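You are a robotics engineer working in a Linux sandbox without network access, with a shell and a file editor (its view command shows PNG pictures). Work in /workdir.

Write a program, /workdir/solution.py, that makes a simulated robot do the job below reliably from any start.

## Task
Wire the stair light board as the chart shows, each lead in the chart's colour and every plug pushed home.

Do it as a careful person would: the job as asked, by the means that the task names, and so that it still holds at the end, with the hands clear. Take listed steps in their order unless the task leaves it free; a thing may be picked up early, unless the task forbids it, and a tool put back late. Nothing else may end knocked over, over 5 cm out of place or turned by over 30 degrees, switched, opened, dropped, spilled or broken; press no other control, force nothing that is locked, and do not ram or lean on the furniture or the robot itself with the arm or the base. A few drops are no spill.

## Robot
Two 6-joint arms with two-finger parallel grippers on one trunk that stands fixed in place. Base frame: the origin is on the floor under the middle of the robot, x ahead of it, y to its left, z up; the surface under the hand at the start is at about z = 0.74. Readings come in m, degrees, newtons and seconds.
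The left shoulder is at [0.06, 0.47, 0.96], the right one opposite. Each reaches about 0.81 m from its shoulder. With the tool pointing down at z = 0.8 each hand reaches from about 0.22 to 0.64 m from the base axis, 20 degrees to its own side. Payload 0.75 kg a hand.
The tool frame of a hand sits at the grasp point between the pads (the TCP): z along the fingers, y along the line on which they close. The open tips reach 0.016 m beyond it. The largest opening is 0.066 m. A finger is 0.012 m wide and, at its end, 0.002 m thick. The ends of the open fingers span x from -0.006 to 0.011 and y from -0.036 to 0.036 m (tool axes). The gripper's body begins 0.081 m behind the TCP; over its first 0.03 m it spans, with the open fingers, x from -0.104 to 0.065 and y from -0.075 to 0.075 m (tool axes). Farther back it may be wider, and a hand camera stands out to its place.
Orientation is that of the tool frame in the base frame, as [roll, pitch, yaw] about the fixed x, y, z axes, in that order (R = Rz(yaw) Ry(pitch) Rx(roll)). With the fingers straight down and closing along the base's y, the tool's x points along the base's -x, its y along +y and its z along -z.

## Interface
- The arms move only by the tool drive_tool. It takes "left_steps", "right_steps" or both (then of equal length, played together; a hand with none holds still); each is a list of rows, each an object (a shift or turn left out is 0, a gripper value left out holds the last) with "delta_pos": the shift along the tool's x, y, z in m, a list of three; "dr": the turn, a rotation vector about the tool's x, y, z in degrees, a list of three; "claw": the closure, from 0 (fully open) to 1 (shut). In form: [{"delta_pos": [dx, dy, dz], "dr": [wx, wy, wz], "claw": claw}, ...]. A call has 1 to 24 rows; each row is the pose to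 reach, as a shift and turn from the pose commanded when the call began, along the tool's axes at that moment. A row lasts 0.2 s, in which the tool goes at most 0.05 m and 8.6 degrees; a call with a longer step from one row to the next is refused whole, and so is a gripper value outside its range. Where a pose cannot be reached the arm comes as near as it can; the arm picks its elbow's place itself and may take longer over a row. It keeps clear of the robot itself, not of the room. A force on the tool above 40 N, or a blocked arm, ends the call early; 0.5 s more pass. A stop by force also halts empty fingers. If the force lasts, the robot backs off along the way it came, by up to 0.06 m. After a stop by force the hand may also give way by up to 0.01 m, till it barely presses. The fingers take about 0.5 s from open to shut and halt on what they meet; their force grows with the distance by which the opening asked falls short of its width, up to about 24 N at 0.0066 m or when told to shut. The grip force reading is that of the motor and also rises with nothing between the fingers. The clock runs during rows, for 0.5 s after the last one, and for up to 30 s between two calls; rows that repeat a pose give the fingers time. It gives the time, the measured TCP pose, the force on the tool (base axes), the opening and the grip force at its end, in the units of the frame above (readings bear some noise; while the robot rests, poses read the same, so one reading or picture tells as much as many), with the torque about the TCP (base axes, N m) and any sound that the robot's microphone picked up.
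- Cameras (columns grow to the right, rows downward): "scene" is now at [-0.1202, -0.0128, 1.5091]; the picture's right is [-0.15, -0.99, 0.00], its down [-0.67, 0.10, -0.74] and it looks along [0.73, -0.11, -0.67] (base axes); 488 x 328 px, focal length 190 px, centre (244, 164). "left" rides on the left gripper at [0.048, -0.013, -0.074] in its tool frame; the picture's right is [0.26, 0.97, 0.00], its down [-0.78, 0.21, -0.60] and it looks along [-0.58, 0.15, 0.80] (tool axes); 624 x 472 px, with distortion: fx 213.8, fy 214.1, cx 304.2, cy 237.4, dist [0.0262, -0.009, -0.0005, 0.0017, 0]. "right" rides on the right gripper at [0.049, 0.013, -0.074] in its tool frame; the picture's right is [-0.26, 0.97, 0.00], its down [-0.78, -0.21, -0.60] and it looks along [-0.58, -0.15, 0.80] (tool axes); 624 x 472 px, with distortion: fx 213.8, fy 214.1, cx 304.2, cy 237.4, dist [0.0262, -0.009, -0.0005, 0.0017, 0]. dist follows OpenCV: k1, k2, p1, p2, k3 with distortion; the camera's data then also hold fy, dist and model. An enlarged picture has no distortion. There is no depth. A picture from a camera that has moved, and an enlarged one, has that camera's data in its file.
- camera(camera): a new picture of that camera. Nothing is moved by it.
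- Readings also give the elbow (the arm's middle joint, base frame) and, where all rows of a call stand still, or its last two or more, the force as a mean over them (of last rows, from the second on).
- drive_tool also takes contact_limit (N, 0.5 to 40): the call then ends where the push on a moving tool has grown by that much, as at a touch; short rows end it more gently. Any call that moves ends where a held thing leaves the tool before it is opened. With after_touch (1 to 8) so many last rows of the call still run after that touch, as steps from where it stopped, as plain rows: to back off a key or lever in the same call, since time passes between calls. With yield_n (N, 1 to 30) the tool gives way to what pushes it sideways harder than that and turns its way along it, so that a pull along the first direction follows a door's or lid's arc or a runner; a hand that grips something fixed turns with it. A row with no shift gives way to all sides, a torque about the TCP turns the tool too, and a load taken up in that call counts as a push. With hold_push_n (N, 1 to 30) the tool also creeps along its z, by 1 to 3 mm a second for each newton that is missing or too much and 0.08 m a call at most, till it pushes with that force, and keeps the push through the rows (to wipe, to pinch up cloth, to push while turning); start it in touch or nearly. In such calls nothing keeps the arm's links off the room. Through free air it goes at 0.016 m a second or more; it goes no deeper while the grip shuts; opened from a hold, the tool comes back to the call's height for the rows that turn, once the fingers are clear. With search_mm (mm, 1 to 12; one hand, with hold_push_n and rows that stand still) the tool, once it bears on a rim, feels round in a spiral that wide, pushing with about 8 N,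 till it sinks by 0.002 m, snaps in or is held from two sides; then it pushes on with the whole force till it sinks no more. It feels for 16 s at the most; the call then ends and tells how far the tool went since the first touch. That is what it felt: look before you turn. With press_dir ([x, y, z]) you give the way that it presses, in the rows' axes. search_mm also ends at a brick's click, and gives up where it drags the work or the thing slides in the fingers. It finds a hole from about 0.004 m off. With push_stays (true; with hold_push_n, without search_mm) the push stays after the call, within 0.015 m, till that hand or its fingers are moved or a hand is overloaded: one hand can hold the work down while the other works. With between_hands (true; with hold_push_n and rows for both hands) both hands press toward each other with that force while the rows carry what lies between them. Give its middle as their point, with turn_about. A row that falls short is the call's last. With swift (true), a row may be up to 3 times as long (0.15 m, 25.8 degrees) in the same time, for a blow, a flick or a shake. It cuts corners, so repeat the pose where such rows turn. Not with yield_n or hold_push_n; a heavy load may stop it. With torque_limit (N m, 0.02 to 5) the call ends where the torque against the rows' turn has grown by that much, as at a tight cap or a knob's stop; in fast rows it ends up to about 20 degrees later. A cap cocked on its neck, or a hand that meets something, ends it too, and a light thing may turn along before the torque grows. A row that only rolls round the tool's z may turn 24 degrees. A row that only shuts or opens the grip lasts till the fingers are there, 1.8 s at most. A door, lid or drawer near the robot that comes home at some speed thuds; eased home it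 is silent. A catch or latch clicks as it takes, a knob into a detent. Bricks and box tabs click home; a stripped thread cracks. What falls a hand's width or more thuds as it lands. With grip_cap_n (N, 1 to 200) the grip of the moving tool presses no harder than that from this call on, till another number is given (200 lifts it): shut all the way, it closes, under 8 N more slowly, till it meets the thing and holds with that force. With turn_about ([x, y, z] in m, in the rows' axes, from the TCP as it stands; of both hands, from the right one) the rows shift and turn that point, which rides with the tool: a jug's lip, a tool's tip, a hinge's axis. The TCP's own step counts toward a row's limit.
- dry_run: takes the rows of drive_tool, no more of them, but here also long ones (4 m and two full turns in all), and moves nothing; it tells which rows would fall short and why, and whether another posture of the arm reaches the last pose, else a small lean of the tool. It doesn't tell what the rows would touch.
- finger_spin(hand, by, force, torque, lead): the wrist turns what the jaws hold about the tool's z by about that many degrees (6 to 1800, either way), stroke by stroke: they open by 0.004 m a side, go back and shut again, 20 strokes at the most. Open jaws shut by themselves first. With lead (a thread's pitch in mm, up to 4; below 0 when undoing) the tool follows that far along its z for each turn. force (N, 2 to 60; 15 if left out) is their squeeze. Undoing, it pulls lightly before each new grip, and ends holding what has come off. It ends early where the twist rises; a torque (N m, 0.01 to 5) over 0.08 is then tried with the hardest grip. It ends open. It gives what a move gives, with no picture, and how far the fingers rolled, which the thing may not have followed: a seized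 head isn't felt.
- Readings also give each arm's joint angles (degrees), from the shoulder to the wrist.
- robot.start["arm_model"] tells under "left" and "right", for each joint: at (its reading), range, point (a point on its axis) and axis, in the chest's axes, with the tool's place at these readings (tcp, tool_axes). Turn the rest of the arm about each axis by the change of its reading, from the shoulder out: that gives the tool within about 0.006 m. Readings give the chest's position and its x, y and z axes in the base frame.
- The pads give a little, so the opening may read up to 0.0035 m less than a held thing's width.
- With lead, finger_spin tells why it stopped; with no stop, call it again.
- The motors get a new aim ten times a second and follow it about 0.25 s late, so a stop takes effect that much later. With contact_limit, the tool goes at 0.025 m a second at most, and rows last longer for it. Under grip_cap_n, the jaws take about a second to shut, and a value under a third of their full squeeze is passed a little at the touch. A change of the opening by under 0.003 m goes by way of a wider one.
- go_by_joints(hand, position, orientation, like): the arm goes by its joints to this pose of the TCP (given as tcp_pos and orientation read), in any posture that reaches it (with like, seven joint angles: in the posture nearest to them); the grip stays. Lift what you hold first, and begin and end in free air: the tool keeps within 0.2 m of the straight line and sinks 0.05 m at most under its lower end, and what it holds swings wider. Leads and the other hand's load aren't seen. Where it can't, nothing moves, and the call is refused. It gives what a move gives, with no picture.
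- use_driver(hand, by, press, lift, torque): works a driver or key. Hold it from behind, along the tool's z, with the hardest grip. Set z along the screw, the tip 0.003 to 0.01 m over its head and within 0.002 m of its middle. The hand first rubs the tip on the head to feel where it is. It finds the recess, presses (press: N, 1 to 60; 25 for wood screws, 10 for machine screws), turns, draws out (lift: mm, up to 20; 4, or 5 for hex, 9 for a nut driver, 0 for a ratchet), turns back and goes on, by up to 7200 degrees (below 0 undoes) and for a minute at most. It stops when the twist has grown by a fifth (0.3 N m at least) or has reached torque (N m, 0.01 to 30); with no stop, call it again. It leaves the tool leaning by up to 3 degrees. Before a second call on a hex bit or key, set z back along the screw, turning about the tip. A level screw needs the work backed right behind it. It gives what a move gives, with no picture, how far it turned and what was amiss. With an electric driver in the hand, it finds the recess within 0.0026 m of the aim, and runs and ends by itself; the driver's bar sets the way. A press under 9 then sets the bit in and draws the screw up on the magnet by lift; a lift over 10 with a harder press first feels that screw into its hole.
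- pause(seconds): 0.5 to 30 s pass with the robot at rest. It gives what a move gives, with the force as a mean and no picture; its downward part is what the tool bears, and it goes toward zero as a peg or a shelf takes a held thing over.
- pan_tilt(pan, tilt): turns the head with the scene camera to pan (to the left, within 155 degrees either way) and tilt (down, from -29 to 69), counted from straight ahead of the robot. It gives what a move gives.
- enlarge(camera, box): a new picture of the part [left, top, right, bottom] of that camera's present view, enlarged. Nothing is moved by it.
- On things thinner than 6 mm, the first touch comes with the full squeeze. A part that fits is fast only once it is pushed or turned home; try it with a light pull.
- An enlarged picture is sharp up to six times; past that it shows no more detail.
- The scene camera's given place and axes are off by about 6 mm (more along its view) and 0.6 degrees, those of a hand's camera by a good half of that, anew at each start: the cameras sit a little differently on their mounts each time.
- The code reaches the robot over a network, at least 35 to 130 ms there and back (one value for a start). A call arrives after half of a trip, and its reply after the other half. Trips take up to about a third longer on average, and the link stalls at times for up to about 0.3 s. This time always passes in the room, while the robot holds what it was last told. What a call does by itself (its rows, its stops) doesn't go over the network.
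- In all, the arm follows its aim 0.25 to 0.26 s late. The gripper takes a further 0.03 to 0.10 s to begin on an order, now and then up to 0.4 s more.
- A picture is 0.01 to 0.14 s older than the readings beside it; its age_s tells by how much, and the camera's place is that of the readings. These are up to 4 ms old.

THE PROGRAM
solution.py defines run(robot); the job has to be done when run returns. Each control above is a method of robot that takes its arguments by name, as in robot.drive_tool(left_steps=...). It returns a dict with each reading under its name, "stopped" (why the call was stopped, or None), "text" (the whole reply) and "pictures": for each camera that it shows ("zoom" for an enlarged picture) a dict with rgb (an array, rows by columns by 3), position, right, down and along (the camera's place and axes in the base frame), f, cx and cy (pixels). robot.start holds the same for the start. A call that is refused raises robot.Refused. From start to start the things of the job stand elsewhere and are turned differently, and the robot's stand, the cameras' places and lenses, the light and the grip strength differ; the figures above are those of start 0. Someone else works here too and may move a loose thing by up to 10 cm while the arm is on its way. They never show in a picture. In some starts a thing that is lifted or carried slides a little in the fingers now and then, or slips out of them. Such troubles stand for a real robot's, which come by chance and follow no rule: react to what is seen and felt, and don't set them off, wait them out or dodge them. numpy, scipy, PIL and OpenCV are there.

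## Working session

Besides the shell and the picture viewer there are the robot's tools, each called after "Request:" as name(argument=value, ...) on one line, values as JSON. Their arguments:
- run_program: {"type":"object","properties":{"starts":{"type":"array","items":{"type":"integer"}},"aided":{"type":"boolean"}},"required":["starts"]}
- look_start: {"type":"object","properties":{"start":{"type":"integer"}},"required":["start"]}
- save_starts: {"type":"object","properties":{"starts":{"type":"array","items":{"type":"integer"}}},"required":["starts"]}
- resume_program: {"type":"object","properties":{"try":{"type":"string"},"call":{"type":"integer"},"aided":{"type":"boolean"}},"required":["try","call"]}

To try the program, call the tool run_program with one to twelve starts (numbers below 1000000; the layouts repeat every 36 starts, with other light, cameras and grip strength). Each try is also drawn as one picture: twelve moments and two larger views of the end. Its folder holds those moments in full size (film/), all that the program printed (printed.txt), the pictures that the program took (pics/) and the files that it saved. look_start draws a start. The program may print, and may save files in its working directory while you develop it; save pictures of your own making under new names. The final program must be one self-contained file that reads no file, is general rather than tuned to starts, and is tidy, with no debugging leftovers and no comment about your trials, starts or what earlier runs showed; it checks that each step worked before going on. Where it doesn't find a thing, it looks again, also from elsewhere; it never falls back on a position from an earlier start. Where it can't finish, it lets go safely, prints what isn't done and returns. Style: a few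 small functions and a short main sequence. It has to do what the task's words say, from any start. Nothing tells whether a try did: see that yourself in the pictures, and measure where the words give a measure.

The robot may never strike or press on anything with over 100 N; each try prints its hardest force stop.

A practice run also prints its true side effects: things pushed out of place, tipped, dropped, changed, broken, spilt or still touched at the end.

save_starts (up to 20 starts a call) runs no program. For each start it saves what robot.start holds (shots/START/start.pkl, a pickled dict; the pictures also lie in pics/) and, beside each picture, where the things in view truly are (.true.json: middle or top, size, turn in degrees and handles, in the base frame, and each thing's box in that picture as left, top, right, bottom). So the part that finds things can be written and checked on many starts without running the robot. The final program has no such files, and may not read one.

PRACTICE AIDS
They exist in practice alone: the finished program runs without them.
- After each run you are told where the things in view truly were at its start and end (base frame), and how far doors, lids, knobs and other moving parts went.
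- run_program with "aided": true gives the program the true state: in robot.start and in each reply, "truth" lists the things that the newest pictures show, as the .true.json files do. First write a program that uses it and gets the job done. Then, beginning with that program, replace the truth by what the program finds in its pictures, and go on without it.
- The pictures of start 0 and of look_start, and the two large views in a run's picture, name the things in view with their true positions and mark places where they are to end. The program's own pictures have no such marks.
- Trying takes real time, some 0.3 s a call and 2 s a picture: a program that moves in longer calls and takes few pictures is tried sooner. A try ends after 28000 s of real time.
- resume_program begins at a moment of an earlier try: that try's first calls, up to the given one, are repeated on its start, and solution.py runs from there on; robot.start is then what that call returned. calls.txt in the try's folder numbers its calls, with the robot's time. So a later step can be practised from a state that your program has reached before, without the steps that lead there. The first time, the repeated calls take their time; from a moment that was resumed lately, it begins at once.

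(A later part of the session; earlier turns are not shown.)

View /workdir/v/a.png

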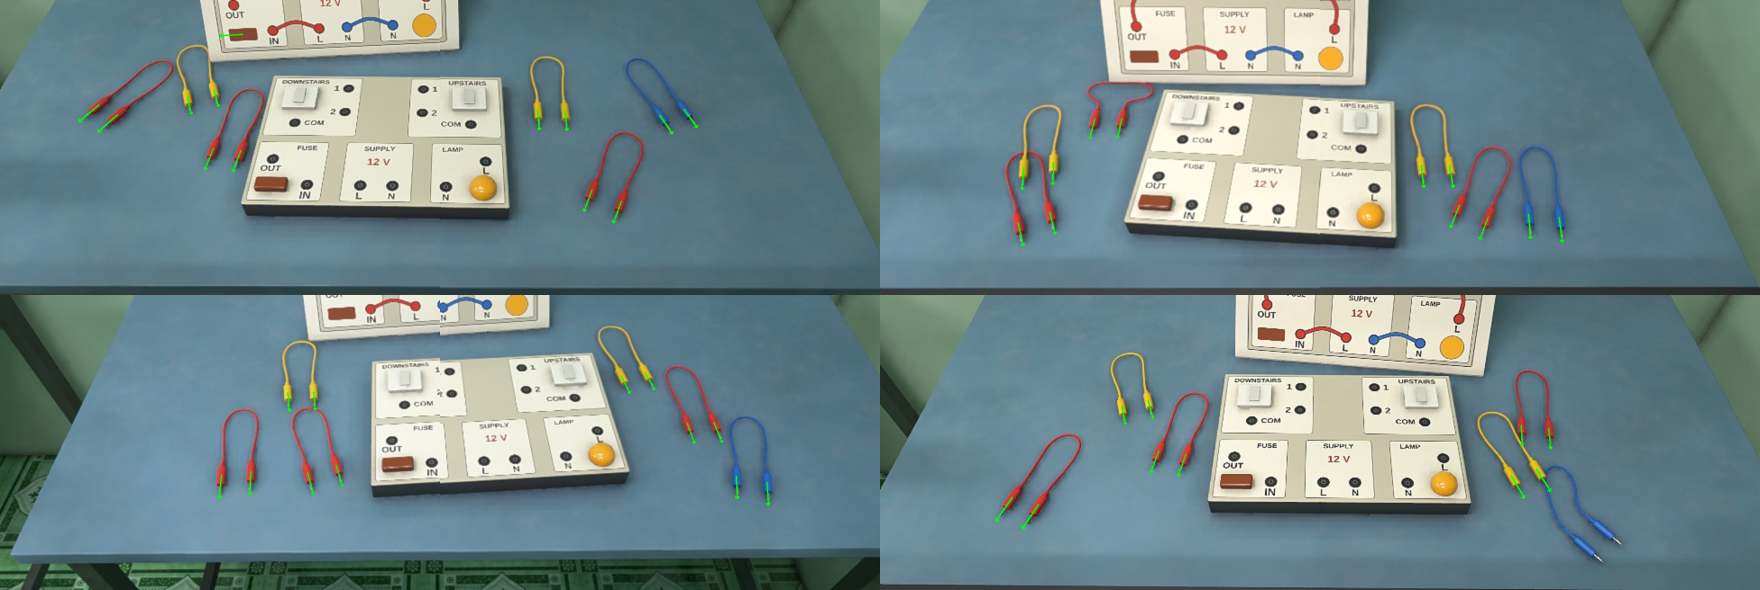

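```bash
cd /workdir && ls && ls src runs old && wc -l src/* && cat build.py && cat src/a_head.py
```

```text
build.py
cal_res.pkl
dev.py
mont.py
old
pics
runs
shots
show.py
solution.py
src
start0
t1.py
t2.py
t3.py
t4.py
t5.py
t6.py
t7.py
t8.py
t9.py
tools_sheet.py
v
old:
a_head.py
b_vision.py
c_arm.py
e2.py
e3.py
e4.py
e5.py
e6.py
e7.py
e8.py
kin.py
x_mot.py
xlib.py
z_dev.py

runs:
002_start1
004_start0
005_start0
006_start16
007_start1
007_start2
007_start3
007_start4
008_start22
008_start5
008_start6
009_start6
010_start6
011_start6
012_start6
013_start6
014_start6
015_start6

src:
a_head.py
b_vision.py
c_arm.py
d_scene.py
e2.py
e3.py
e4.py
e5.py
e6.py
e7.py
e8.py
kin.py
x_mot.py
xlib.py
z_dev.py
  153 src/a_head.py
  238 src/b_vision.py
  228 src/c_arm.py
  163 src/d_scene.py
   24 src/e2.py
   62 src/e3.py
   14 src/e4.py
   31 src/e5.py
   41 src/e6.py
   36 src/e7.py
   20 src/e8.py
   30 src/kin.py
   59 src/x_mot.py
   34 src/xlib.py
   40 src/z_dev.py
 1173 total
import sys,glob,base64,zlib,re
parts=[open(f).read() for f in sorted(glob.glob('src/[a-h]_*.py'))]
args=sys.argv[1:]
if args and args[0]=='final':
    src='\n'.join(parts); src=re.sub(r'(?m)^ *(note|snap)\(.*\n','',src); src=re.sub(r'\n{4,}','\n\n\n',src)
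else:
    src='\n'.join(parts)+open('src/z_dev.py').read()
    for a in args:
        if a.endswith('.pkl'): src+='\nSNAP=%r\n'%base64.b64encode(zlib.compress(open(a,'rb').read())).decode()
        else: src+=open(a).read()
compile(src,'solution.py','exec'); open('solution.py','w').write(src)
"""Wire the stair light board as its chart shows.

The hands and cameras are first calibrated on the board's sockets. Then each plug is picked up,
tipped in the fingers until it can stand upright under a slanting hand, lined up with its socket
by the hand's camera and pushed home.
"""
import itertools
from typing import NamedTuple

import cv2
import numpy as np
from scipy.optimize import least_squares
from scipy.spatial.transform import Rotation

UP = np.array([0.0, 0.0, 1.0])
HANDS = ('left', 'right')
TABLE_Z, BOARD_Z = 0.74, 0.776

# The board in its own frame: x to its right, y to its back, z up from the middle of its face.
BOARD_HALF = np.array([0.18, 0.12])
DISC_RADIUS = 0.0085
SOCKETS = {name: np.array([u, v, 0]) / 1000 for name, (u, v) in {
    'downstairs 1': (-58, 92), 'upstairs 1': (58, 92),
    'downstairs 2': (-58, 44), 'upstairs 2': (58, 44),
    'downstairs COM': (-130, 22), 'upstairs COM': (130, 22),
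    'fuse OUT': (-150, -45), 'lamp L': (150, -45),
    'fuse IN': (-95, -88), 'lamp N': (95, -88),
    'supply L': (-22, -88), 'supply N': (22, -88)}.items()}
SOCKET_POINTS = np.array(list(SOCKETS.values()))

# A plug: a round body with the pin at its front and the cable at its back.
RADIUS, BODY, PIN = 0.006, 0.030, 0.014
BODY_PROFILE = ((0.015, 0.0049), (0.014, 0.006), (-0.0141, 0.006), (-0.015, 0.0051))


class Trouble(Exception):
    """A step did not work."""


# ---------------------------------------------------------------- geometry

def unit(v):
    return v / np.linalg.norm(v, axis=-1, keepdims=True)


def turn(vector):
    return Rotation.from_rotvec(vector).as_matrix()


def turn_of(matrix):
    return Rotation.from_matrix(matrix).as_rotvec()


def about(axis, angle):
    c, s = np.cos(angle), np.sin(angle)
    i, j = (axis + 1) % 3, (axis + 2) % 3
    matrix = np.eye(3)
    matrix[i, i], matrix[i, j], matrix[j, i], matrix[j, j] = c, -s, s, c
    return matrix


def frame(position, axes):
    pose = np.eye(4)
    pose[:3, :3], pose[:3, 3] = axes, position
    return pose


def nudge(six):
    return frame(six[:3], turn(six[3:]))


def apply(pose, points):
    return points @ pose[:3, :3].T + pose[:3, 3]


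def shifted(pose, shift):
    return frame(pose[:3, 3] + shift, pose[:3, :3])


def level(azimuth):
    return np.array([np.cos(azimuth), np.sin(azimuth), 0.0])


def angle_between(a, b):
    return np.degrees(np.arccos(np.clip(unit(a) @ unit(b), -1, 1)))


def square_to(direction):
    """Two unit vectors at right angles to the direction and to each other."""
    first = unit(np.cross(direction, np.eye(3)[np.argmin(np.abs(direction))]))
    return np.array([first, np.cross(direction, first)])


inv = np.linalg.inv
norm = np.linalg.norm


# ---------------------------------------------------------------- kinematics

SHOULDER = np.array([0.06, -0.47, 0.96])
UPPER_ARM, UPPER_BEND, FOREARM, HAND_LENGTH = 0.30594, np.radians(11.31), 0.3, 0.1998
JOINT_LOW = np.radians([-170, -100, 20, -170, -100, -174])
JOINT_HIGH = np.radians([170, 68, 170, 170, 122, 174])
TOOL_AXES = about(1, np.pi / 2)
MIRROR = {'right': np.diag([1.0, 1, 1, 1]), 'left': np.diag([1.0, -1, 1, 1])}


def forward(hand, q):
    """The tool's pose at these joint angles."""
    fore = about(2, q[0]) @ about(1, q[1] + q[2] - np.pi / 2)
    elbow = SHOULDER + UPPER_ARM * about(2, q[0]) @ about(1, q[1] + UPPER_BEND)[:, 2]
    axes = fore @ about(0, q[3]) @ about(1, q[4]) @ about(0, q[5]) @ TOOL_AXES
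    pose = frame(elbow + FOREARM * fore[:, 0] + HAND_LENGTH * axes[:, 2], axes)
    return MIRROR[hand] @ pose @ MIRROR[hand]


def inverse(hand, pose):
    """The joint angles for this pose, the elbow up; beyond reach, those of the straight arm."""
    pose = MIRROR[hand] @ pose @ MIRROR[hand]
    wrist = pose[:3, 3] - HAND_LENGTH * pose[:3, 2] - SHOULDER
    span = np.clip(norm(wrist), 0.05, UPPER_ARM + FOREARM - 1e-6)
    pan, dip = np.arctan2(wrist[1], wrist[0]), np.arctan2(norm(wrist[:2]), wrist[2])
    upper = dip - np.arccos((span ** 2 + UPPER_ARM ** 2 - FOREARM ** 2) / (2 * span * UPPER_ARM))
    fore = dip + np.arccos((span ** 2 + FOREARM ** 2 - UPPER_ARM ** 2) / (2 * span * FOREARM))
    w = (about(2, pan) @ about(1, fore - np.pi / 2)).T @ pose[:3, :3] @ TOOL_AXES.T
    roll = np.arctan2(np.copysign(1, -w[2, 0]) * w[1, 0], abs(w[2, 0]))
    w = about(0, -roll) @ w
    return np.array([pan, upper - UPPER_BEND, fore - upper + UPPER_BEND,
                     roll, np.arctan2(-w[2, 0], w[0, 0]), np.arctan2(-w[1, 2], w[1, 1])])


def leeway(q):
    """How far, in degrees, the joints are from their limits and from the straight elbow."""
    return np.degrees(min((q - JOINT_LOW).min(), (JOINT_HIGH - q).min()))


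def joint_step(hand, q, now, axes, point, place, weight=0.08):
    """The change of the joints that brings a point of the tool to a place and the tool to these axes."""
    def gap(pose, to_axes, to_place):
        return np.r_[to_place - apply(pose, point), weight * turn_of(to_axes @ pose[:3, :3].T)]

    here = forward(hand, q)
    nearby = [forward(hand, q + 1e-5 * change) for change in np.eye(6)]
    slopes = np.array([gap(here, pose[:3, :3], apply(pose, point)) for pose in nearby]) / 1e-5
    return np.linalg.solve(slopes @ slopes.T + 4e-5 * np.eye(6), slopes @ gap(now, axes, place))


def joints_near(hand, q, axes, point, place):
    """Joint angles near to q that put a point of the tool at a place, with about these axes."""
    for _ in range(12):
        change = joint_step(hand, q, forward(hand, q), axes, point, place, weight=0.03)
        q = np.clip(q + change / max(1, norm(change) / 0.25), JOINT_LOW, JOINT_HIGH)
    return q
```

```bash
cd /workdir && cat src/b_vision.py
```

```text
# ---------------------------------------------------------------- pictures

class View:
    """A picture without distortion and the pose of the camera that took it."""

    def __init__(self, picture, pose):
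        self.rgb, self.pose = picture['rgb'], pose
        self.f, self.centre = picture['f'], np.array([picture['cx'], picture['cy']]) - 0.5

    def project(self, points, pose=None):
        local = apply(inv(self.pose if pose is None else pose), points)
        return self.f * local[..., :2] / np.maximum(local[..., 2:], 1e-4) + self.centre

    def ray(self, pixels):
        flat = (pixels - self.centre) / self.f
        return np.concatenate([flat, np.ones_like(flat[..., :1])], -1) @ self.pose[:3, :3].T

    def on_level(self, pixels, z):
        ray = self.ray(pixels)
        return self.pose[:3, 3] + ray * (z - self.pose[2, 3]) / ray[..., 2:]

    def pixel_size(self, point):
        return apply(inv(self.pose), point)[2] / self.f

    def shows(self, pixels):
        return np.all((pixels > 1) & (pixels < np.array(self.rgb.shape[1::-1]) - 2), axis=-1)

    def sample(self, pixels, image=None):
        pixels = np.clip(pixels, -9, 9999).astype(np.float32)
        return cv2.remap(self.rgb if image is None else image, pixels, None, cv2.INTER_LINEAR)

    def flatten(self, plane, half, step):
        """The picture laid onto the x-y plane of a frame, and the place of each pixel in it."""
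        x, y = np.meshgrid(np.arange(-half[0], half[0], step), np.arange(-half[1], half[1], step))
        places = np.dstack([x, y, np.zeros_like(x)])
        return self.sample(self.project(apply(plane, places))), places


def camera_pose(picture):
    axes = np.array([picture['right'], picture['down'], picture['along']]).T
    return frame(picture['position'], turn(turn_of(axes)))


def disc(diameter):
    size = max(1, int(diameter) | 1)
    return cv2.getStructuringElement(cv2.MORPH_ELLIPSE, (size, size))


def colour_mask(rgb, colour):
    r, g, b = np.moveaxis(rgb.astype(np.float32), -1, 0)
    if colour == 'red':
        mask = r > 1.7 * np.maximum(g, b) + 10
    elif colour == 'yellow':
        mask = (np.minimum(r, g) > 1.8 * b + 15) & (g > 0.6 * r) & (r > 0.85 * g)
    else:
        mask = (b > 2.3 * r + 15) & (b > 1.2 * g)
    return mask.astype(np.uint8)


def colour_strength(rgb, colour):
    weights = {'red': (1, -0.5, -0.5), 'yellow': (0.5, 0.5, -1), 'blue': (-1, 0, 1)}[colour]
    return rgb.astype(np.float32) @ np.array(weights, np.float32)


def find_edges(view, image, pixels, normals, reach, inside=None):
    """Where the image falls off most steeply along each normal, and how steeply."""
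    steps = np.arange(-reach - 2, reach + 2.01, 0.5)
    line = pixels[:, None] + steps[None, :, None] * normals[:, None]
    profile = view.sample(line, image)
    fall = cv2.GaussianBlur(profile[:, :-2] - profile[:, 2:], (5, 1), 1.0)
    score = fall * np.exp(-0.5 * (steps[1:-1] / (reach + 1)) ** 2)
    if inside is not None:
        score = score * (view.sample(line - 2.5 * normals[:, None], inside)[:, 1:-1] > 0.5)
    best = 1 + np.argmax(score[:, 1:-1], axis=1)
    rows = np.arange(len(best))
    a, b, c = fall[rows, best - 1], fall[rows, best], fall[rows, best + 1]
    offset = steps[best + 1] + 0.5 * np.clip(0.5 * (a - c) / np.minimum(a - 2 * b + c, -1e-3), -1, 1)
    found = pixels + offset[:, None] * normals
    return found, np.where(view.shows(found) & (score[rows, best] > 0), b, 0)


# ---------------------------------------------------------------- finding the board

def dark_discs(view, plane, half, step=0.0007):
    """The middles, in the plane's frame, of dark round spots about the size of a socket."""
    flat, places = view.flatten(plane, half, step)
    grey = flat.max(axis=2)
    white = cv2.morphologyEx(grey, cv2.MORPH_CLOSE, np.ones((int(0.03 / step),) * 2))
    dark = ((grey < 0.6 * white) & (white > 70)).astype(np.uint8)
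    dark = cv2.morphologyEx(dark, cv2.MORPH_OPEN, disc(0.003 / step))
    spots = []
    for outline in cv2.findContours(dark, cv2.RETR_EXTERNAL, cv2.CHAIN_APPROX_NONE)[0]:
        area = cv2.contourArea(outline)
        if 0.55 < area * step ** 2 / (np.pi * DISC_RADIUS ** 2) < 1.6:
            middle, (short, long), _ = cv2.fitEllipse(outline)
            if short > 0.68 * long and abs(area / (np.pi / 4 * short * long) - 1) < 0.035:
                spots.append(places[0, 0] + step * np.array([*middle, 0]))
    return np.array(spots).reshape(-1, 3)


def vivid(rgb):
    return (np.ptp(rgb, axis=-1) > 0.42 * rgb.max(axis=-1)).astype(np.uint8)


def coloured_dots(view, plane, half, step=0.0007):
    """The middles, in the plane's frame, of the dots with which the chart draws its plugs."""
    flat, places = view.flatten(plane, half, step)
    depth = step * cv2.distanceTransform(vivid(flat), cv2.DIST_L2, 5)
    peaks = (depth > 0.0052) & (depth > cv2.dilate(depth, disc(0.016 / step)) - 0.001)
    count, labels, _, middles = cv2.connectedComponentsWithStats(peaks.astype(np.uint8))
    return np.array([places[0, 0] + step * np.array([*middles[n], 0]) for n in range(1, count)
                     if depth[labels == n].max() < 0.0105]).reshape(-1, 3)


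def match_sockets(spots, yaws, farthest):
    """The turn and shift of the socket pattern that fits the spots best."""
    best, most = np.eye(4), 0
    for yaw in np.radians(yaws):
        pattern = SOCKET_POINTS @ about(2, yaw).T
        shifts = (spots[:, None] - pattern).reshape(-1, 3)
        gaps = norm(spots[None, :, None] - pattern[None, None] - shifts[:, None, None], axis=-1)
        scores = np.exp(-(gaps.min(axis=2) / 0.012) ** 2).sum(axis=1) - norm(shifts, axis=1)
        scores[norm(shifts, axis=1) > farthest] = 0
        if scores.size and scores.max() > most:
            best, most = frame(shifts[scores.argmax()], about(2, yaw)), scores.max()
    return best


def sight_sockets(view, plane, find_spots, farthest, yaws=(-5, 0, 5)):
    """The pose of the socket pattern as this picture shows it, the sockets seen and their pixels; or None."""
    plane = plane @ match_sockets(find_spots(view, plane, BOARD_HALF + farthest), yaws, farthest)
    for gate in (0.018, 0.008, 0.003):
        spots = find_spots(view, plane, BOARD_HALF + 0.01, 0.0005)
        gaps = norm(spots[:, None] - SOCKET_POINTS, axis=-1)
        near = gaps.min(axis=1) < gate
        if near.sum() < 5:
            return None
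        points = SOCKET_POINTS[gaps.argmin(axis=1)[near]]
        pixels = view.project(apply(plane, spots[near]))

        def misfit(six):
            return np.r_[(view.project(apply(plane @ nudge(six), points)) - pixels).ravel(), six[3:]]

        fit = least_squares(misfit, np.zeros(6), loss='soft_l1')
        plane = plane @ nudge(fit.x)
    return (plane, points, pixels) if np.abs(fit.fun).max() < 1.5 else None


# ---------------------------------------------------------------- finding plugs

class Plug(NamedTuple):
    """The middle of a plug's body and the way that its pin points."""
    middle: np.ndarray
    way: np.ndarray

    @property
    def tip(self):
        return self.middle + (BODY / 2 + PIN) * self.way

    def moved(self, pose):
        return Plug(apply(pose, self.middle), pose[:3, :3] @ self.way)

    def changed(self, five):
        return Plug(self.middle + five[:3], unit(self.way + five[3:] @ square_to(self.way)))


def silhouette(view, plug):
    """Points on the outline of a plug, from its middle, and their outward normals in the picture."""
    side = unit(np.cross(plug.way, view.pose[:3, 3] - plug.middle))
    angles = np.linspace(0, 2 * np.pi, 60, endpoint=False)
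    ring = np.outer(np.cos(angles), side) + np.outer(np.sin(angles), np.cross(plug.way, side))
    corners = np.concatenate([along * plug.way + radius * ring for along, radius in BODY_PROFILE])
    hull = cv2.convexHull(view.project(plug.middle + corners).astype(np.float32), returnPoints=False)[:, 0]
    corners = corners[np.r_[hull, hull[0]]]
    sides = np.diff(view.project(plug.middle + corners), axis=0)
    lengths = norm(sides, axis=1) * np.where(np.abs(np.diff(corners @ plug.way)) > BODY / 2, 0.4, 1)
    stations = np.interp((np.arange(100) + 0.5) / 100 * lengths.sum(), np.r_[0, np.cumsum(lengths)],
                         np.arange(len(corners)))
    index = stations.astype(int)
    points = corners[index] + (stations - index)[:, None] * np.diff(corners, axis=0)[index]
    bare = np.abs(points @ side) > np.where(points @ plug.way > 0, 0.0024, 0.0042)
    points, tangents = points[bare], sides[index[bare]]
    for sign in (-1, 1):
        sleeve = np.linspace(-0.0185 * plug.way + sign * 0.0035 * side, -0.0245 * plug.way + sign * 0.00265 * side, 8)
        points = np.r_[points, sleeve]
        tangents = np.r_[tangents, np.gradient(view.project(plug.middle + sleeve), axis=0)]
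    normals = unit(tangents)[:, ::-1] * [1, -1]
    outward = view.project(plug.middle + points) - view.project(plug.middle)
    return points, normals * np.sign(np.sum(normals * outward, axis=1))[:, None]


def fit_outline(view, image, inside, outline, guess, prior, slack):
    """Fit a round thing's outline to where the image falls off; also gives the share of it that fits."""
    thing = guess
    for reach in slack * np.array([1, 0.7, 0.4, 0.2, 0.1, 0.05]) / view.pixel_size(guess.middle):
        points, normals = outline(thing)
        found, fall = find_edges(view, image, view.project(thing.middle + points), normals, max(1.5, reach), inside)

        def misfit(five):
            new = thing.changed(five)
            moved = new.middle + points + np.cross(np.cross(thing.way, new.way), points)
            gaps = np.sum((view.project(moved) - found) * normals, axis=1)[fall > 3] / max(0.4, 0.2 * reach)
            return np.r_[np.sign(gaps) * np.sqrt(np.log1p(gaps ** 2)), prior(new), five * [30, 30, 30, 1, 1]]

        fit = least_squares(misfit, np.zeros(5), x_scale=[1e-3, 1e-3, 1e-3, 0.05, 0.05], max_nfev=12)
        thing = thing.changed(fit.x)
    return thing, np.sum(np.abs(fit.fun[:np.sum(fall > 3)]) < 1.4) / len(points)


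def fit_plug(view, colour, guess, prior, slack=0.004, tool=None):
    """Fit a plug to the picture; with the tool's pose, leave out what the fingers hide."""
    def outline(plug):
        points, normals = silhouette(view, plug)
        if tool is None:
            return points, normals
        x, y, z = apply(inv(tool), plug.middle + points).T
        bare = (np.abs(y) < 0.0045) | (z > 0.019) | (np.abs(x - 0.0025) > 0.0127 - 0.2 * z)
        return points[bare], normals[bare]

    inside = colour_mask(view.rgb, colour).astype(np.float32)
    return fit_outline(view, colour_strength(view.rgb, colour), inside, outline, guess, prior, slack)


def fit_socket(view, guess, slack=0.005):
    """The middle of the socket's dark disc near the guess, and the share of its rim that was seen."""
    ring = DISC_RADIUS * np.array([level(angle) for angle in np.linspace(0, 2 * np.pi, 60, endpoint=False)])

    def outline(socket):
        pixels = view.project(socket.middle + ring)
        normals = unit(np.roll(pixels, 1, axis=0) - np.roll(pixels, -1, axis=0))[:, ::-1] * [1, -1]
        return ring, normals * np.sign(np.sum(normals * (pixels - pixels.mean(axis=0)), axis=1))[:, None]

    grey = view.rgb.max(axis=2).astype(np.float32)
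    white = np.percentile(view.sample(view.project(guess + 2 * ring)[None], grey), 70)
    socket, share = fit_outline(view, -np.minimum(grey, white), (grey < 0.5 * white).astype(np.float32), outline,
                                Plug(guess, UP), lambda s: [(s.middle[2] - guess[2]) / 0.0005, *s.way[:2] * 500], slack)
    return socket.middle, share
```

```bash
cd /workdir && cat src/c_arm.py src/z_dev.py
```

```text
# ---------------------------------------------------------------- the arms

class Rig:
    """The robot with its latest readings."""

    def __init__(self, robot):
        self.robot, self.readings = robot, dict(robot.start)
        self.lenses = dict(robot.start['pictures'])
        self.arms = {hand: Arm(self, hand) for hand in HANDS}
        self.scene_mount = np.eye(4)
        self.snapped = False

    def call(self, name, **arguments):
        try:
            reply = getattr(self.robot, name)(**arguments)
        except self.robot.Refused as refusal:
            raise Trouble(f'{name} was refused: {refusal}') from None
        self.readings.update(reply)
        self.snapped |= 'snap' in str(reply.get('heard'))
        return reply

    def enlarge(self, camera, pose, points, margin):
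        """An enlarged picture round some points, for a camera that is about at this pose."""
        lens = self.lenses[camera]
        size = np.array(lens['rgb'].shape[1::-1])
        local = apply(inv(pose), np.atleast_2d(points))
        depth = np.maximum(local[:, 2:], 0.03)
        pixels = lens['f'] * local[:, :2] / depth + [lens['cx'], lens['cy']]
        low, high = (pixels - lens['f'] * margin / depth).min(0), (pixels + lens['f'] * margin / depth).max(0)
        low, high = np.clip(low, 0, size), np.clip(high, 0, size)
        half = size / 2 * np.clip(((high - low) / size).max(), 1 / 6, 1)
        middle = np.clip((low + high) / 2, half, size - half)
        box = np.round(np.r_[middle - half, middle + half]).astype(int).tolist()
        return self.call('enlarge', camera=camera, box=box)['pictures']['zoom']

    def overview(self, points, margin):
        picture = self.enlarge('scene', camera_pose(self.lenses['scene']) @ self.scene_mount, points, margin)
        return View(picture, camera_pose(picture) @ self.scene_mount)


class Arm:
    """One arm. Poses are true ones: the readings put right by the joint offsets and the camera's seat."""

    # How far a joint stays above its command, from weight and friction, while its angle rises or falls.
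    LAG_RISING = np.radians([-0.1, 0.55, 0, 0, 0, 0])
    LAG_FALLING = np.radians([0.1, 1.8, 0.5, 0, 0, 0])

    def __init__(self, rig, hand):
        self.rig, self.hand = rig, hand
        self.offsets, self.mount = np.zeros(6), np.eye(4)
        self.camera = inv(self.read_pose()) @ camera_pose(rig.lenses[hand])
        self.command = self.read_joints()
        self.held = None

    def reading(self, name):
        return self.rig.readings[f'{self.hand}_{name}']

    def read_pose(self):
        return frame(self.reading('tcp_pos'),
                     Rotation.from_euler('xyz', self.reading('orientation'), degrees=True).as_matrix())

    def read_joints(self):
        return np.radians(np.delete(self.reading('joint angles'), 2))

    def joints(self):
        return self.read_joints() + self.offsets

    def correction(self, q, offsets):
        return forward(self.hand, q + offsets) @ inv(forward(self.hand, q))

    def pose(self):
        return self.correction(self.read_joints(), self.offsets) @ self.read_pose()

    def look(self, points, margin):
        picture = self.rig.enlarge(self.hand, self.pose() @ self.camera @ self.mount, points, margin)
        return View(picture, self.correction(self.read_joints(), self.offsets) @ camera_pose(picture) @ self.mount)

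    def pose_in(self, view):
        return view.pose @ inv(self.camera @ self.mount)

    def swing(self, q):
        """Go through free air by the joints, the way being left to the robot."""
        self.command = q - self.offsets
        aim = forward(self.hand, self.command)
        self.rig.call('go_by_joints', hand=self.hand, position=aim[:3, 3].tolist(),
                      orientation=Rotation.from_matrix(aim[:3, :3]).as_euler('xyz', degrees=True).tolist(),
                      like=np.insert(np.degrees(self.command), 2, 0).tolist())

    def drive(self, commands, pace):
        """Pass through these joint commands, by at most `pace` metres a row."""
        rows = [self.command]
        for command in commands:
            change = command - rows[-1]
            poses = [forward(self.hand, rows[-1] + part * change) for part in np.linspace(0, 1, 9)]
            steps = [inv(a) @ b for a, b in zip(poses, poses[1:])]
            count = 8 * max(max(norm(s[:3, 3]) / pace, norm(turn_of(s[:3, :3])) / 0.13) for s in steps)
            rows += list(np.linspace(rows[-1], command, int(count) + 2)[1:])
        for first in range(1, len(rows), 24):
            start = inv(forward(self.hand, self.command))
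            steps = [start @ forward(self.hand, row) for row in rows[first:first + 24]]
            reply = self.rig.call('drive_tool', **{f'{self.hand}_steps': [
                {'delta_pos': s[:3, 3].tolist(), 'dr': np.degrees(turn_of(s[:3, :3])).tolist()} for s in steps]})
            self.command = rows[first + len(steps) - 1]
            if reply['stopped'] or 'out of reach' in reply['text']:
                self.command = self.read_joints()
                raise Trouble(reply['stopped'] or f'the {self.hand} hand fell short of its aim')

    def travel(self, path, pace=0.035):
        """Pass through these joint angles, the joints' lag allowed for."""
        rising = np.diff([self.joints(), *path], axis=0) > 0
        self.drive(np.array(path) - self.offsets - np.where(rising, self.LAG_RISING, self.LAG_FALLING), pace)

    def steer(self, axes, point, place, touching=False):
        """One correcting step for a point of the tool. In touch, what was missing adds up to a push."""
        change = joint_step(self.hand, self.joints(), self.pose(), axes, point, place)
        if not touching:
            lag = self.read_joints() - self.command
            slack = np.where(change > 0, np.maximum(lag - self.LAG_RISING, 0), np.minimum(lag - self.LAG_FALLING, 0))
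            change[:3] += (slack * (np.abs(change) > 0.0008))[:3]
        self.drive([self.command + change], 0.012)

    def relax(self):
        """Take back a push."""
        self.drive([self.read_joints() - (self.LAG_RISING + self.LAG_FALLING) / 2], 0.02)

    def grip(self, width, force=200):
        self.rig.call('drive_tool', **{f'{self.hand}_steps': [{'claw': 1 - width / 0.066}]}, grip_cap_n=force)


def hand_pose(position, azimuth, lean):
    """The hand leaning so that its fingers point toward the azimuth, the camera on the underside.

    With a lean below zero they point the other way and the camera is on top.
    """
    return frame(position, about(2, azimuth) @ about(1, np.pi - lean))


def shoulder(hand):
    return apply(MIRROR[hand], SHOULDER)


def bearing(hand, point):
    way = point - shoulder(hand)
    return np.arctan2(way[1], way[0])


def park(arm):
    arm.swing(inverse(arm.hand, hand_pose(apply(MIRROR[arm.hand], np.array([0.28, -0.6, 1.05])), 0, 0)))


# ---------------------------------------------------------------- calibration

def flat_on_table(plane, view, z):
    """The level pose at this height that looks, in the picture, like the given one."""
    origin, along = view.on_level(view.project(apply(plane, np.array([[0, 0, 0], [0.1, 0, 0]]))), z)
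    return frame(origin, about(2, np.arctan2(*(along - origin)[1::-1])))


def find_board(rig):
    for tilt in (50, 42, 58):
        rig.call('pan_tilt', pan=0, tilt=tilt)
        rig.lenses['scene'] = rig.call('camera', camera='scene')['pictures']['scene']
        middle = frame([0.45, 0, BOARD_Z], about(2, -np.pi / 2))
        view = rig.overview(middle[:3, 3], 0.24)
        sight = sight_sockets(view, middle, dark_discs, 0.3, range(-40, 41, 3))
        if sight and len(sight[1]) >= 9:
            return flat_on_table(sight[0], view, BOARD_Z)
    raise Trouble('the board was not found')


def survey_poses(arm, board):
    """Poses of many kinds from which the hand's camera sees the board's sockets."""
    middle = board[:3, 3]
    side = 1 if arm.hand == 'left' else -1
    for swing, lean, roll in ((0, 15, 0), (35, 35, 0), (-35, 30, -60), (0, 30, -150), (0, 10, -90),
                              (0, 10, 80), (10, 35, 140), (0, -10, 0)):
        pose = hand_pose([0, 0, 0], bearing(arm.hand, middle) + side * np.radians(swing), np.radians(lean))
        pose = pose @ nudge([0, 0, 0, 0, 0, side * np.radians(roll)])
        sight = pose[:3, :3] @ unit(np.array([-0.2, 0, 1]))
        eye = middle + sight * 0.19 / sight[2]
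        for back in np.arange(0, 0.2, 0.02):
            pose[:3, 3] = eye - pose[:3, :3] @ arm.camera[:3, 3] - back * level(bearing(arm.hand, middle))
            q = inverse(arm.hand, pose)
            if leeway(q) > 3 and abs(q[4]) > 0.3 and pose[0, 3] < middle[0] + 0.06:
                yield q
                break


def calibrate(rig, board):
    """Fit the joint offsets, the cameras' seats and the board's place to pictures of the sockets."""
    shots = []
    for arm in rig.arms.values():
        for q in survey_poses(arm, board):
            arm.swing(q)
            view = arm.look(apply(board, SOCKET_POINTS), 0.03)
            sight = sight_sockets(view, board, dark_discs, 0.06)
            if sight:
                shots.append((arm, arm.read_joints(), view, *sight[1:]))
        park(arm)
    view = rig.overview(apply(board, SOCKET_POINTS), 0.03)
    sight = sight_sockets(view, board, dark_discs, 0.03)
    if not sight or any(sum(shot[0] is arm for shot in shots) < 4 for arm in rig.arms.values()):
        raise Trouble('too few pictures showed the sockets')
    shots.append((None, None, view, *sight[1:]))
    per_arm = [0.035] * 6 + [0.004] * 3 + [0.006] * 3
    spread = np.array([0.03, 0.03, 0.001, 0.05] + [0.007] * 3 + [0.012] * 3 + per_arm * 2)

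    def unpack(x):
        x = x * spread
        return (board @ nudge([*x[:3], 0, 0, x[3]]), nudge(x[4:10]),
                {hand: (part[:6], nudge(part[6:])) for hand, part in zip(HANDS, (x[10:22], x[22:]))})

    def misfit(x):
        place, scene_mount, parts = unpack(x)
        rows = [0.5 * x]
        for arm, q, view, points, pixels in shots:
            pose = (arm.correction(q, parts[arm.hand][0]) @ view.pose @ parts[arm.hand][1] if arm
                    else view.pose @ scene_mount)
            rows.append((view.project(apply(place, points), pose) - pixels).ravel() * (1 if arm else 3))
        return np.concatenate(rows)

    fit = least_squares(misfit, np.zeros(len(spread)), loss='soft_l1')
    board, rig.scene_mount, parts = unpack(fit.x)
    for hand, arm in rig.arms.items():
        arm.offsets, arm.mount = parts[hand]
    note('calibrated', len(shots), np.std(fit.fun[len(spread):]), board[:3, 3], np.degrees(np.arctan2(board[1, 0], board[0, 0])), {h: (np.degrees(a.offsets).round(2), (1000 * a.mount[:3, 3]).round(1)) for h, a in rig.arms.items()})
    return board

# ---------------------------------------------------------------- DEV ONLY
import pickle, time, base64, zlib
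np.set_printoptions(precision=4, suppress=True, linewidth=220)
LOG = []
def note(*a): print(f'[{len(LOG)}]', *a)
_call = Rig.call
def _logged(self, name, **k):
    r = _call(self, name, **k)
    LOG.append((name, k, {a: b for a, b in r.items() if a not in ('pictures', 'text')}, {h: a.aim.copy() for h, a in getattr(self, 'arms', {}).items()}))
    if r.get('stopped'): note('STOPPED', r['stopped'][:150])
    extra = [f'{a}: {b}' for a, b in r.items() if a not in self.robot.start and a not in ('pictures', 'truth') and not any(w in a for w in ('allow a turn','mean force','stops so far','times; it has','stopped in row','taken'))]
    if extra: note('extra', str(extra)[:300])
    return r
Rig.call = _logged
VIEWS = []
_vinit = View.__init__
def _vlog(self, picture, pose):
    _vinit(self, picture, pose); self.n = len(LOG); VIEWS.append(self)
View.__init__ = _vlog
def dump():
    pickle.dump(LOG, open('log.pkl', 'wb'))
    pickle.dump([(v.n, cv2.imencode('.jpg', v.rgb, [cv2.IMWRITE_JPEG_QUALITY, 98, cv2.IMWRITE_JPEG_SAMPLING_FACTOR, cv2.IMWRITE_JPEG_SAMPLING_FACTOR_444])[1], v.pose, v.f, v.centre) for v in VIEWS], open('views.pkl', 'wb'))
def snap(rig, **more):
    state = dict(scene=rig.scene_mount, lenses={c: {k: (v if k != 'rgb' else v.shape) for k, v in p.items()} for c, p in rig.lenses.items()},
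                 arms={h: {k: v for k, v in a.__dict__.items() if k != 'rig'} for h, a in rig.arms.items()}, more=more)
    pickle.dump(state, open(f'snap{len(LOG):04d}.pkl', 'wb')); note('snap')
def unsnap(robot, text):
    state = pickle.loads(zlib.decompress(base64.b64decode(text)))
    rig = Rig.__new__(Rig); rig.robot = robot; rig.readings = dict(robot.start); rig.scene_mount = state['scene']
    rig.lenses = {c: dict(p, rgb=np.zeros(p['rgb'], np.uint8)) for c, p in state['lenses'].items()}
    rig.arms = {}
    for h, d in state['arms'].items():
        a = rig.arms[h] = Arm.__new__(Arm); a.__dict__.update(d); a.rig = rig
    return rig, state['more']
def true_plugs(rig, colour=''):
    out = []
    for t in rig.readings.get('truth') or []:
        if 'plug' in t['name'] and colour in t['name']: out.append((t['name'][0], t['centre'], t['yaw'], t['tilt']))
    return out
```

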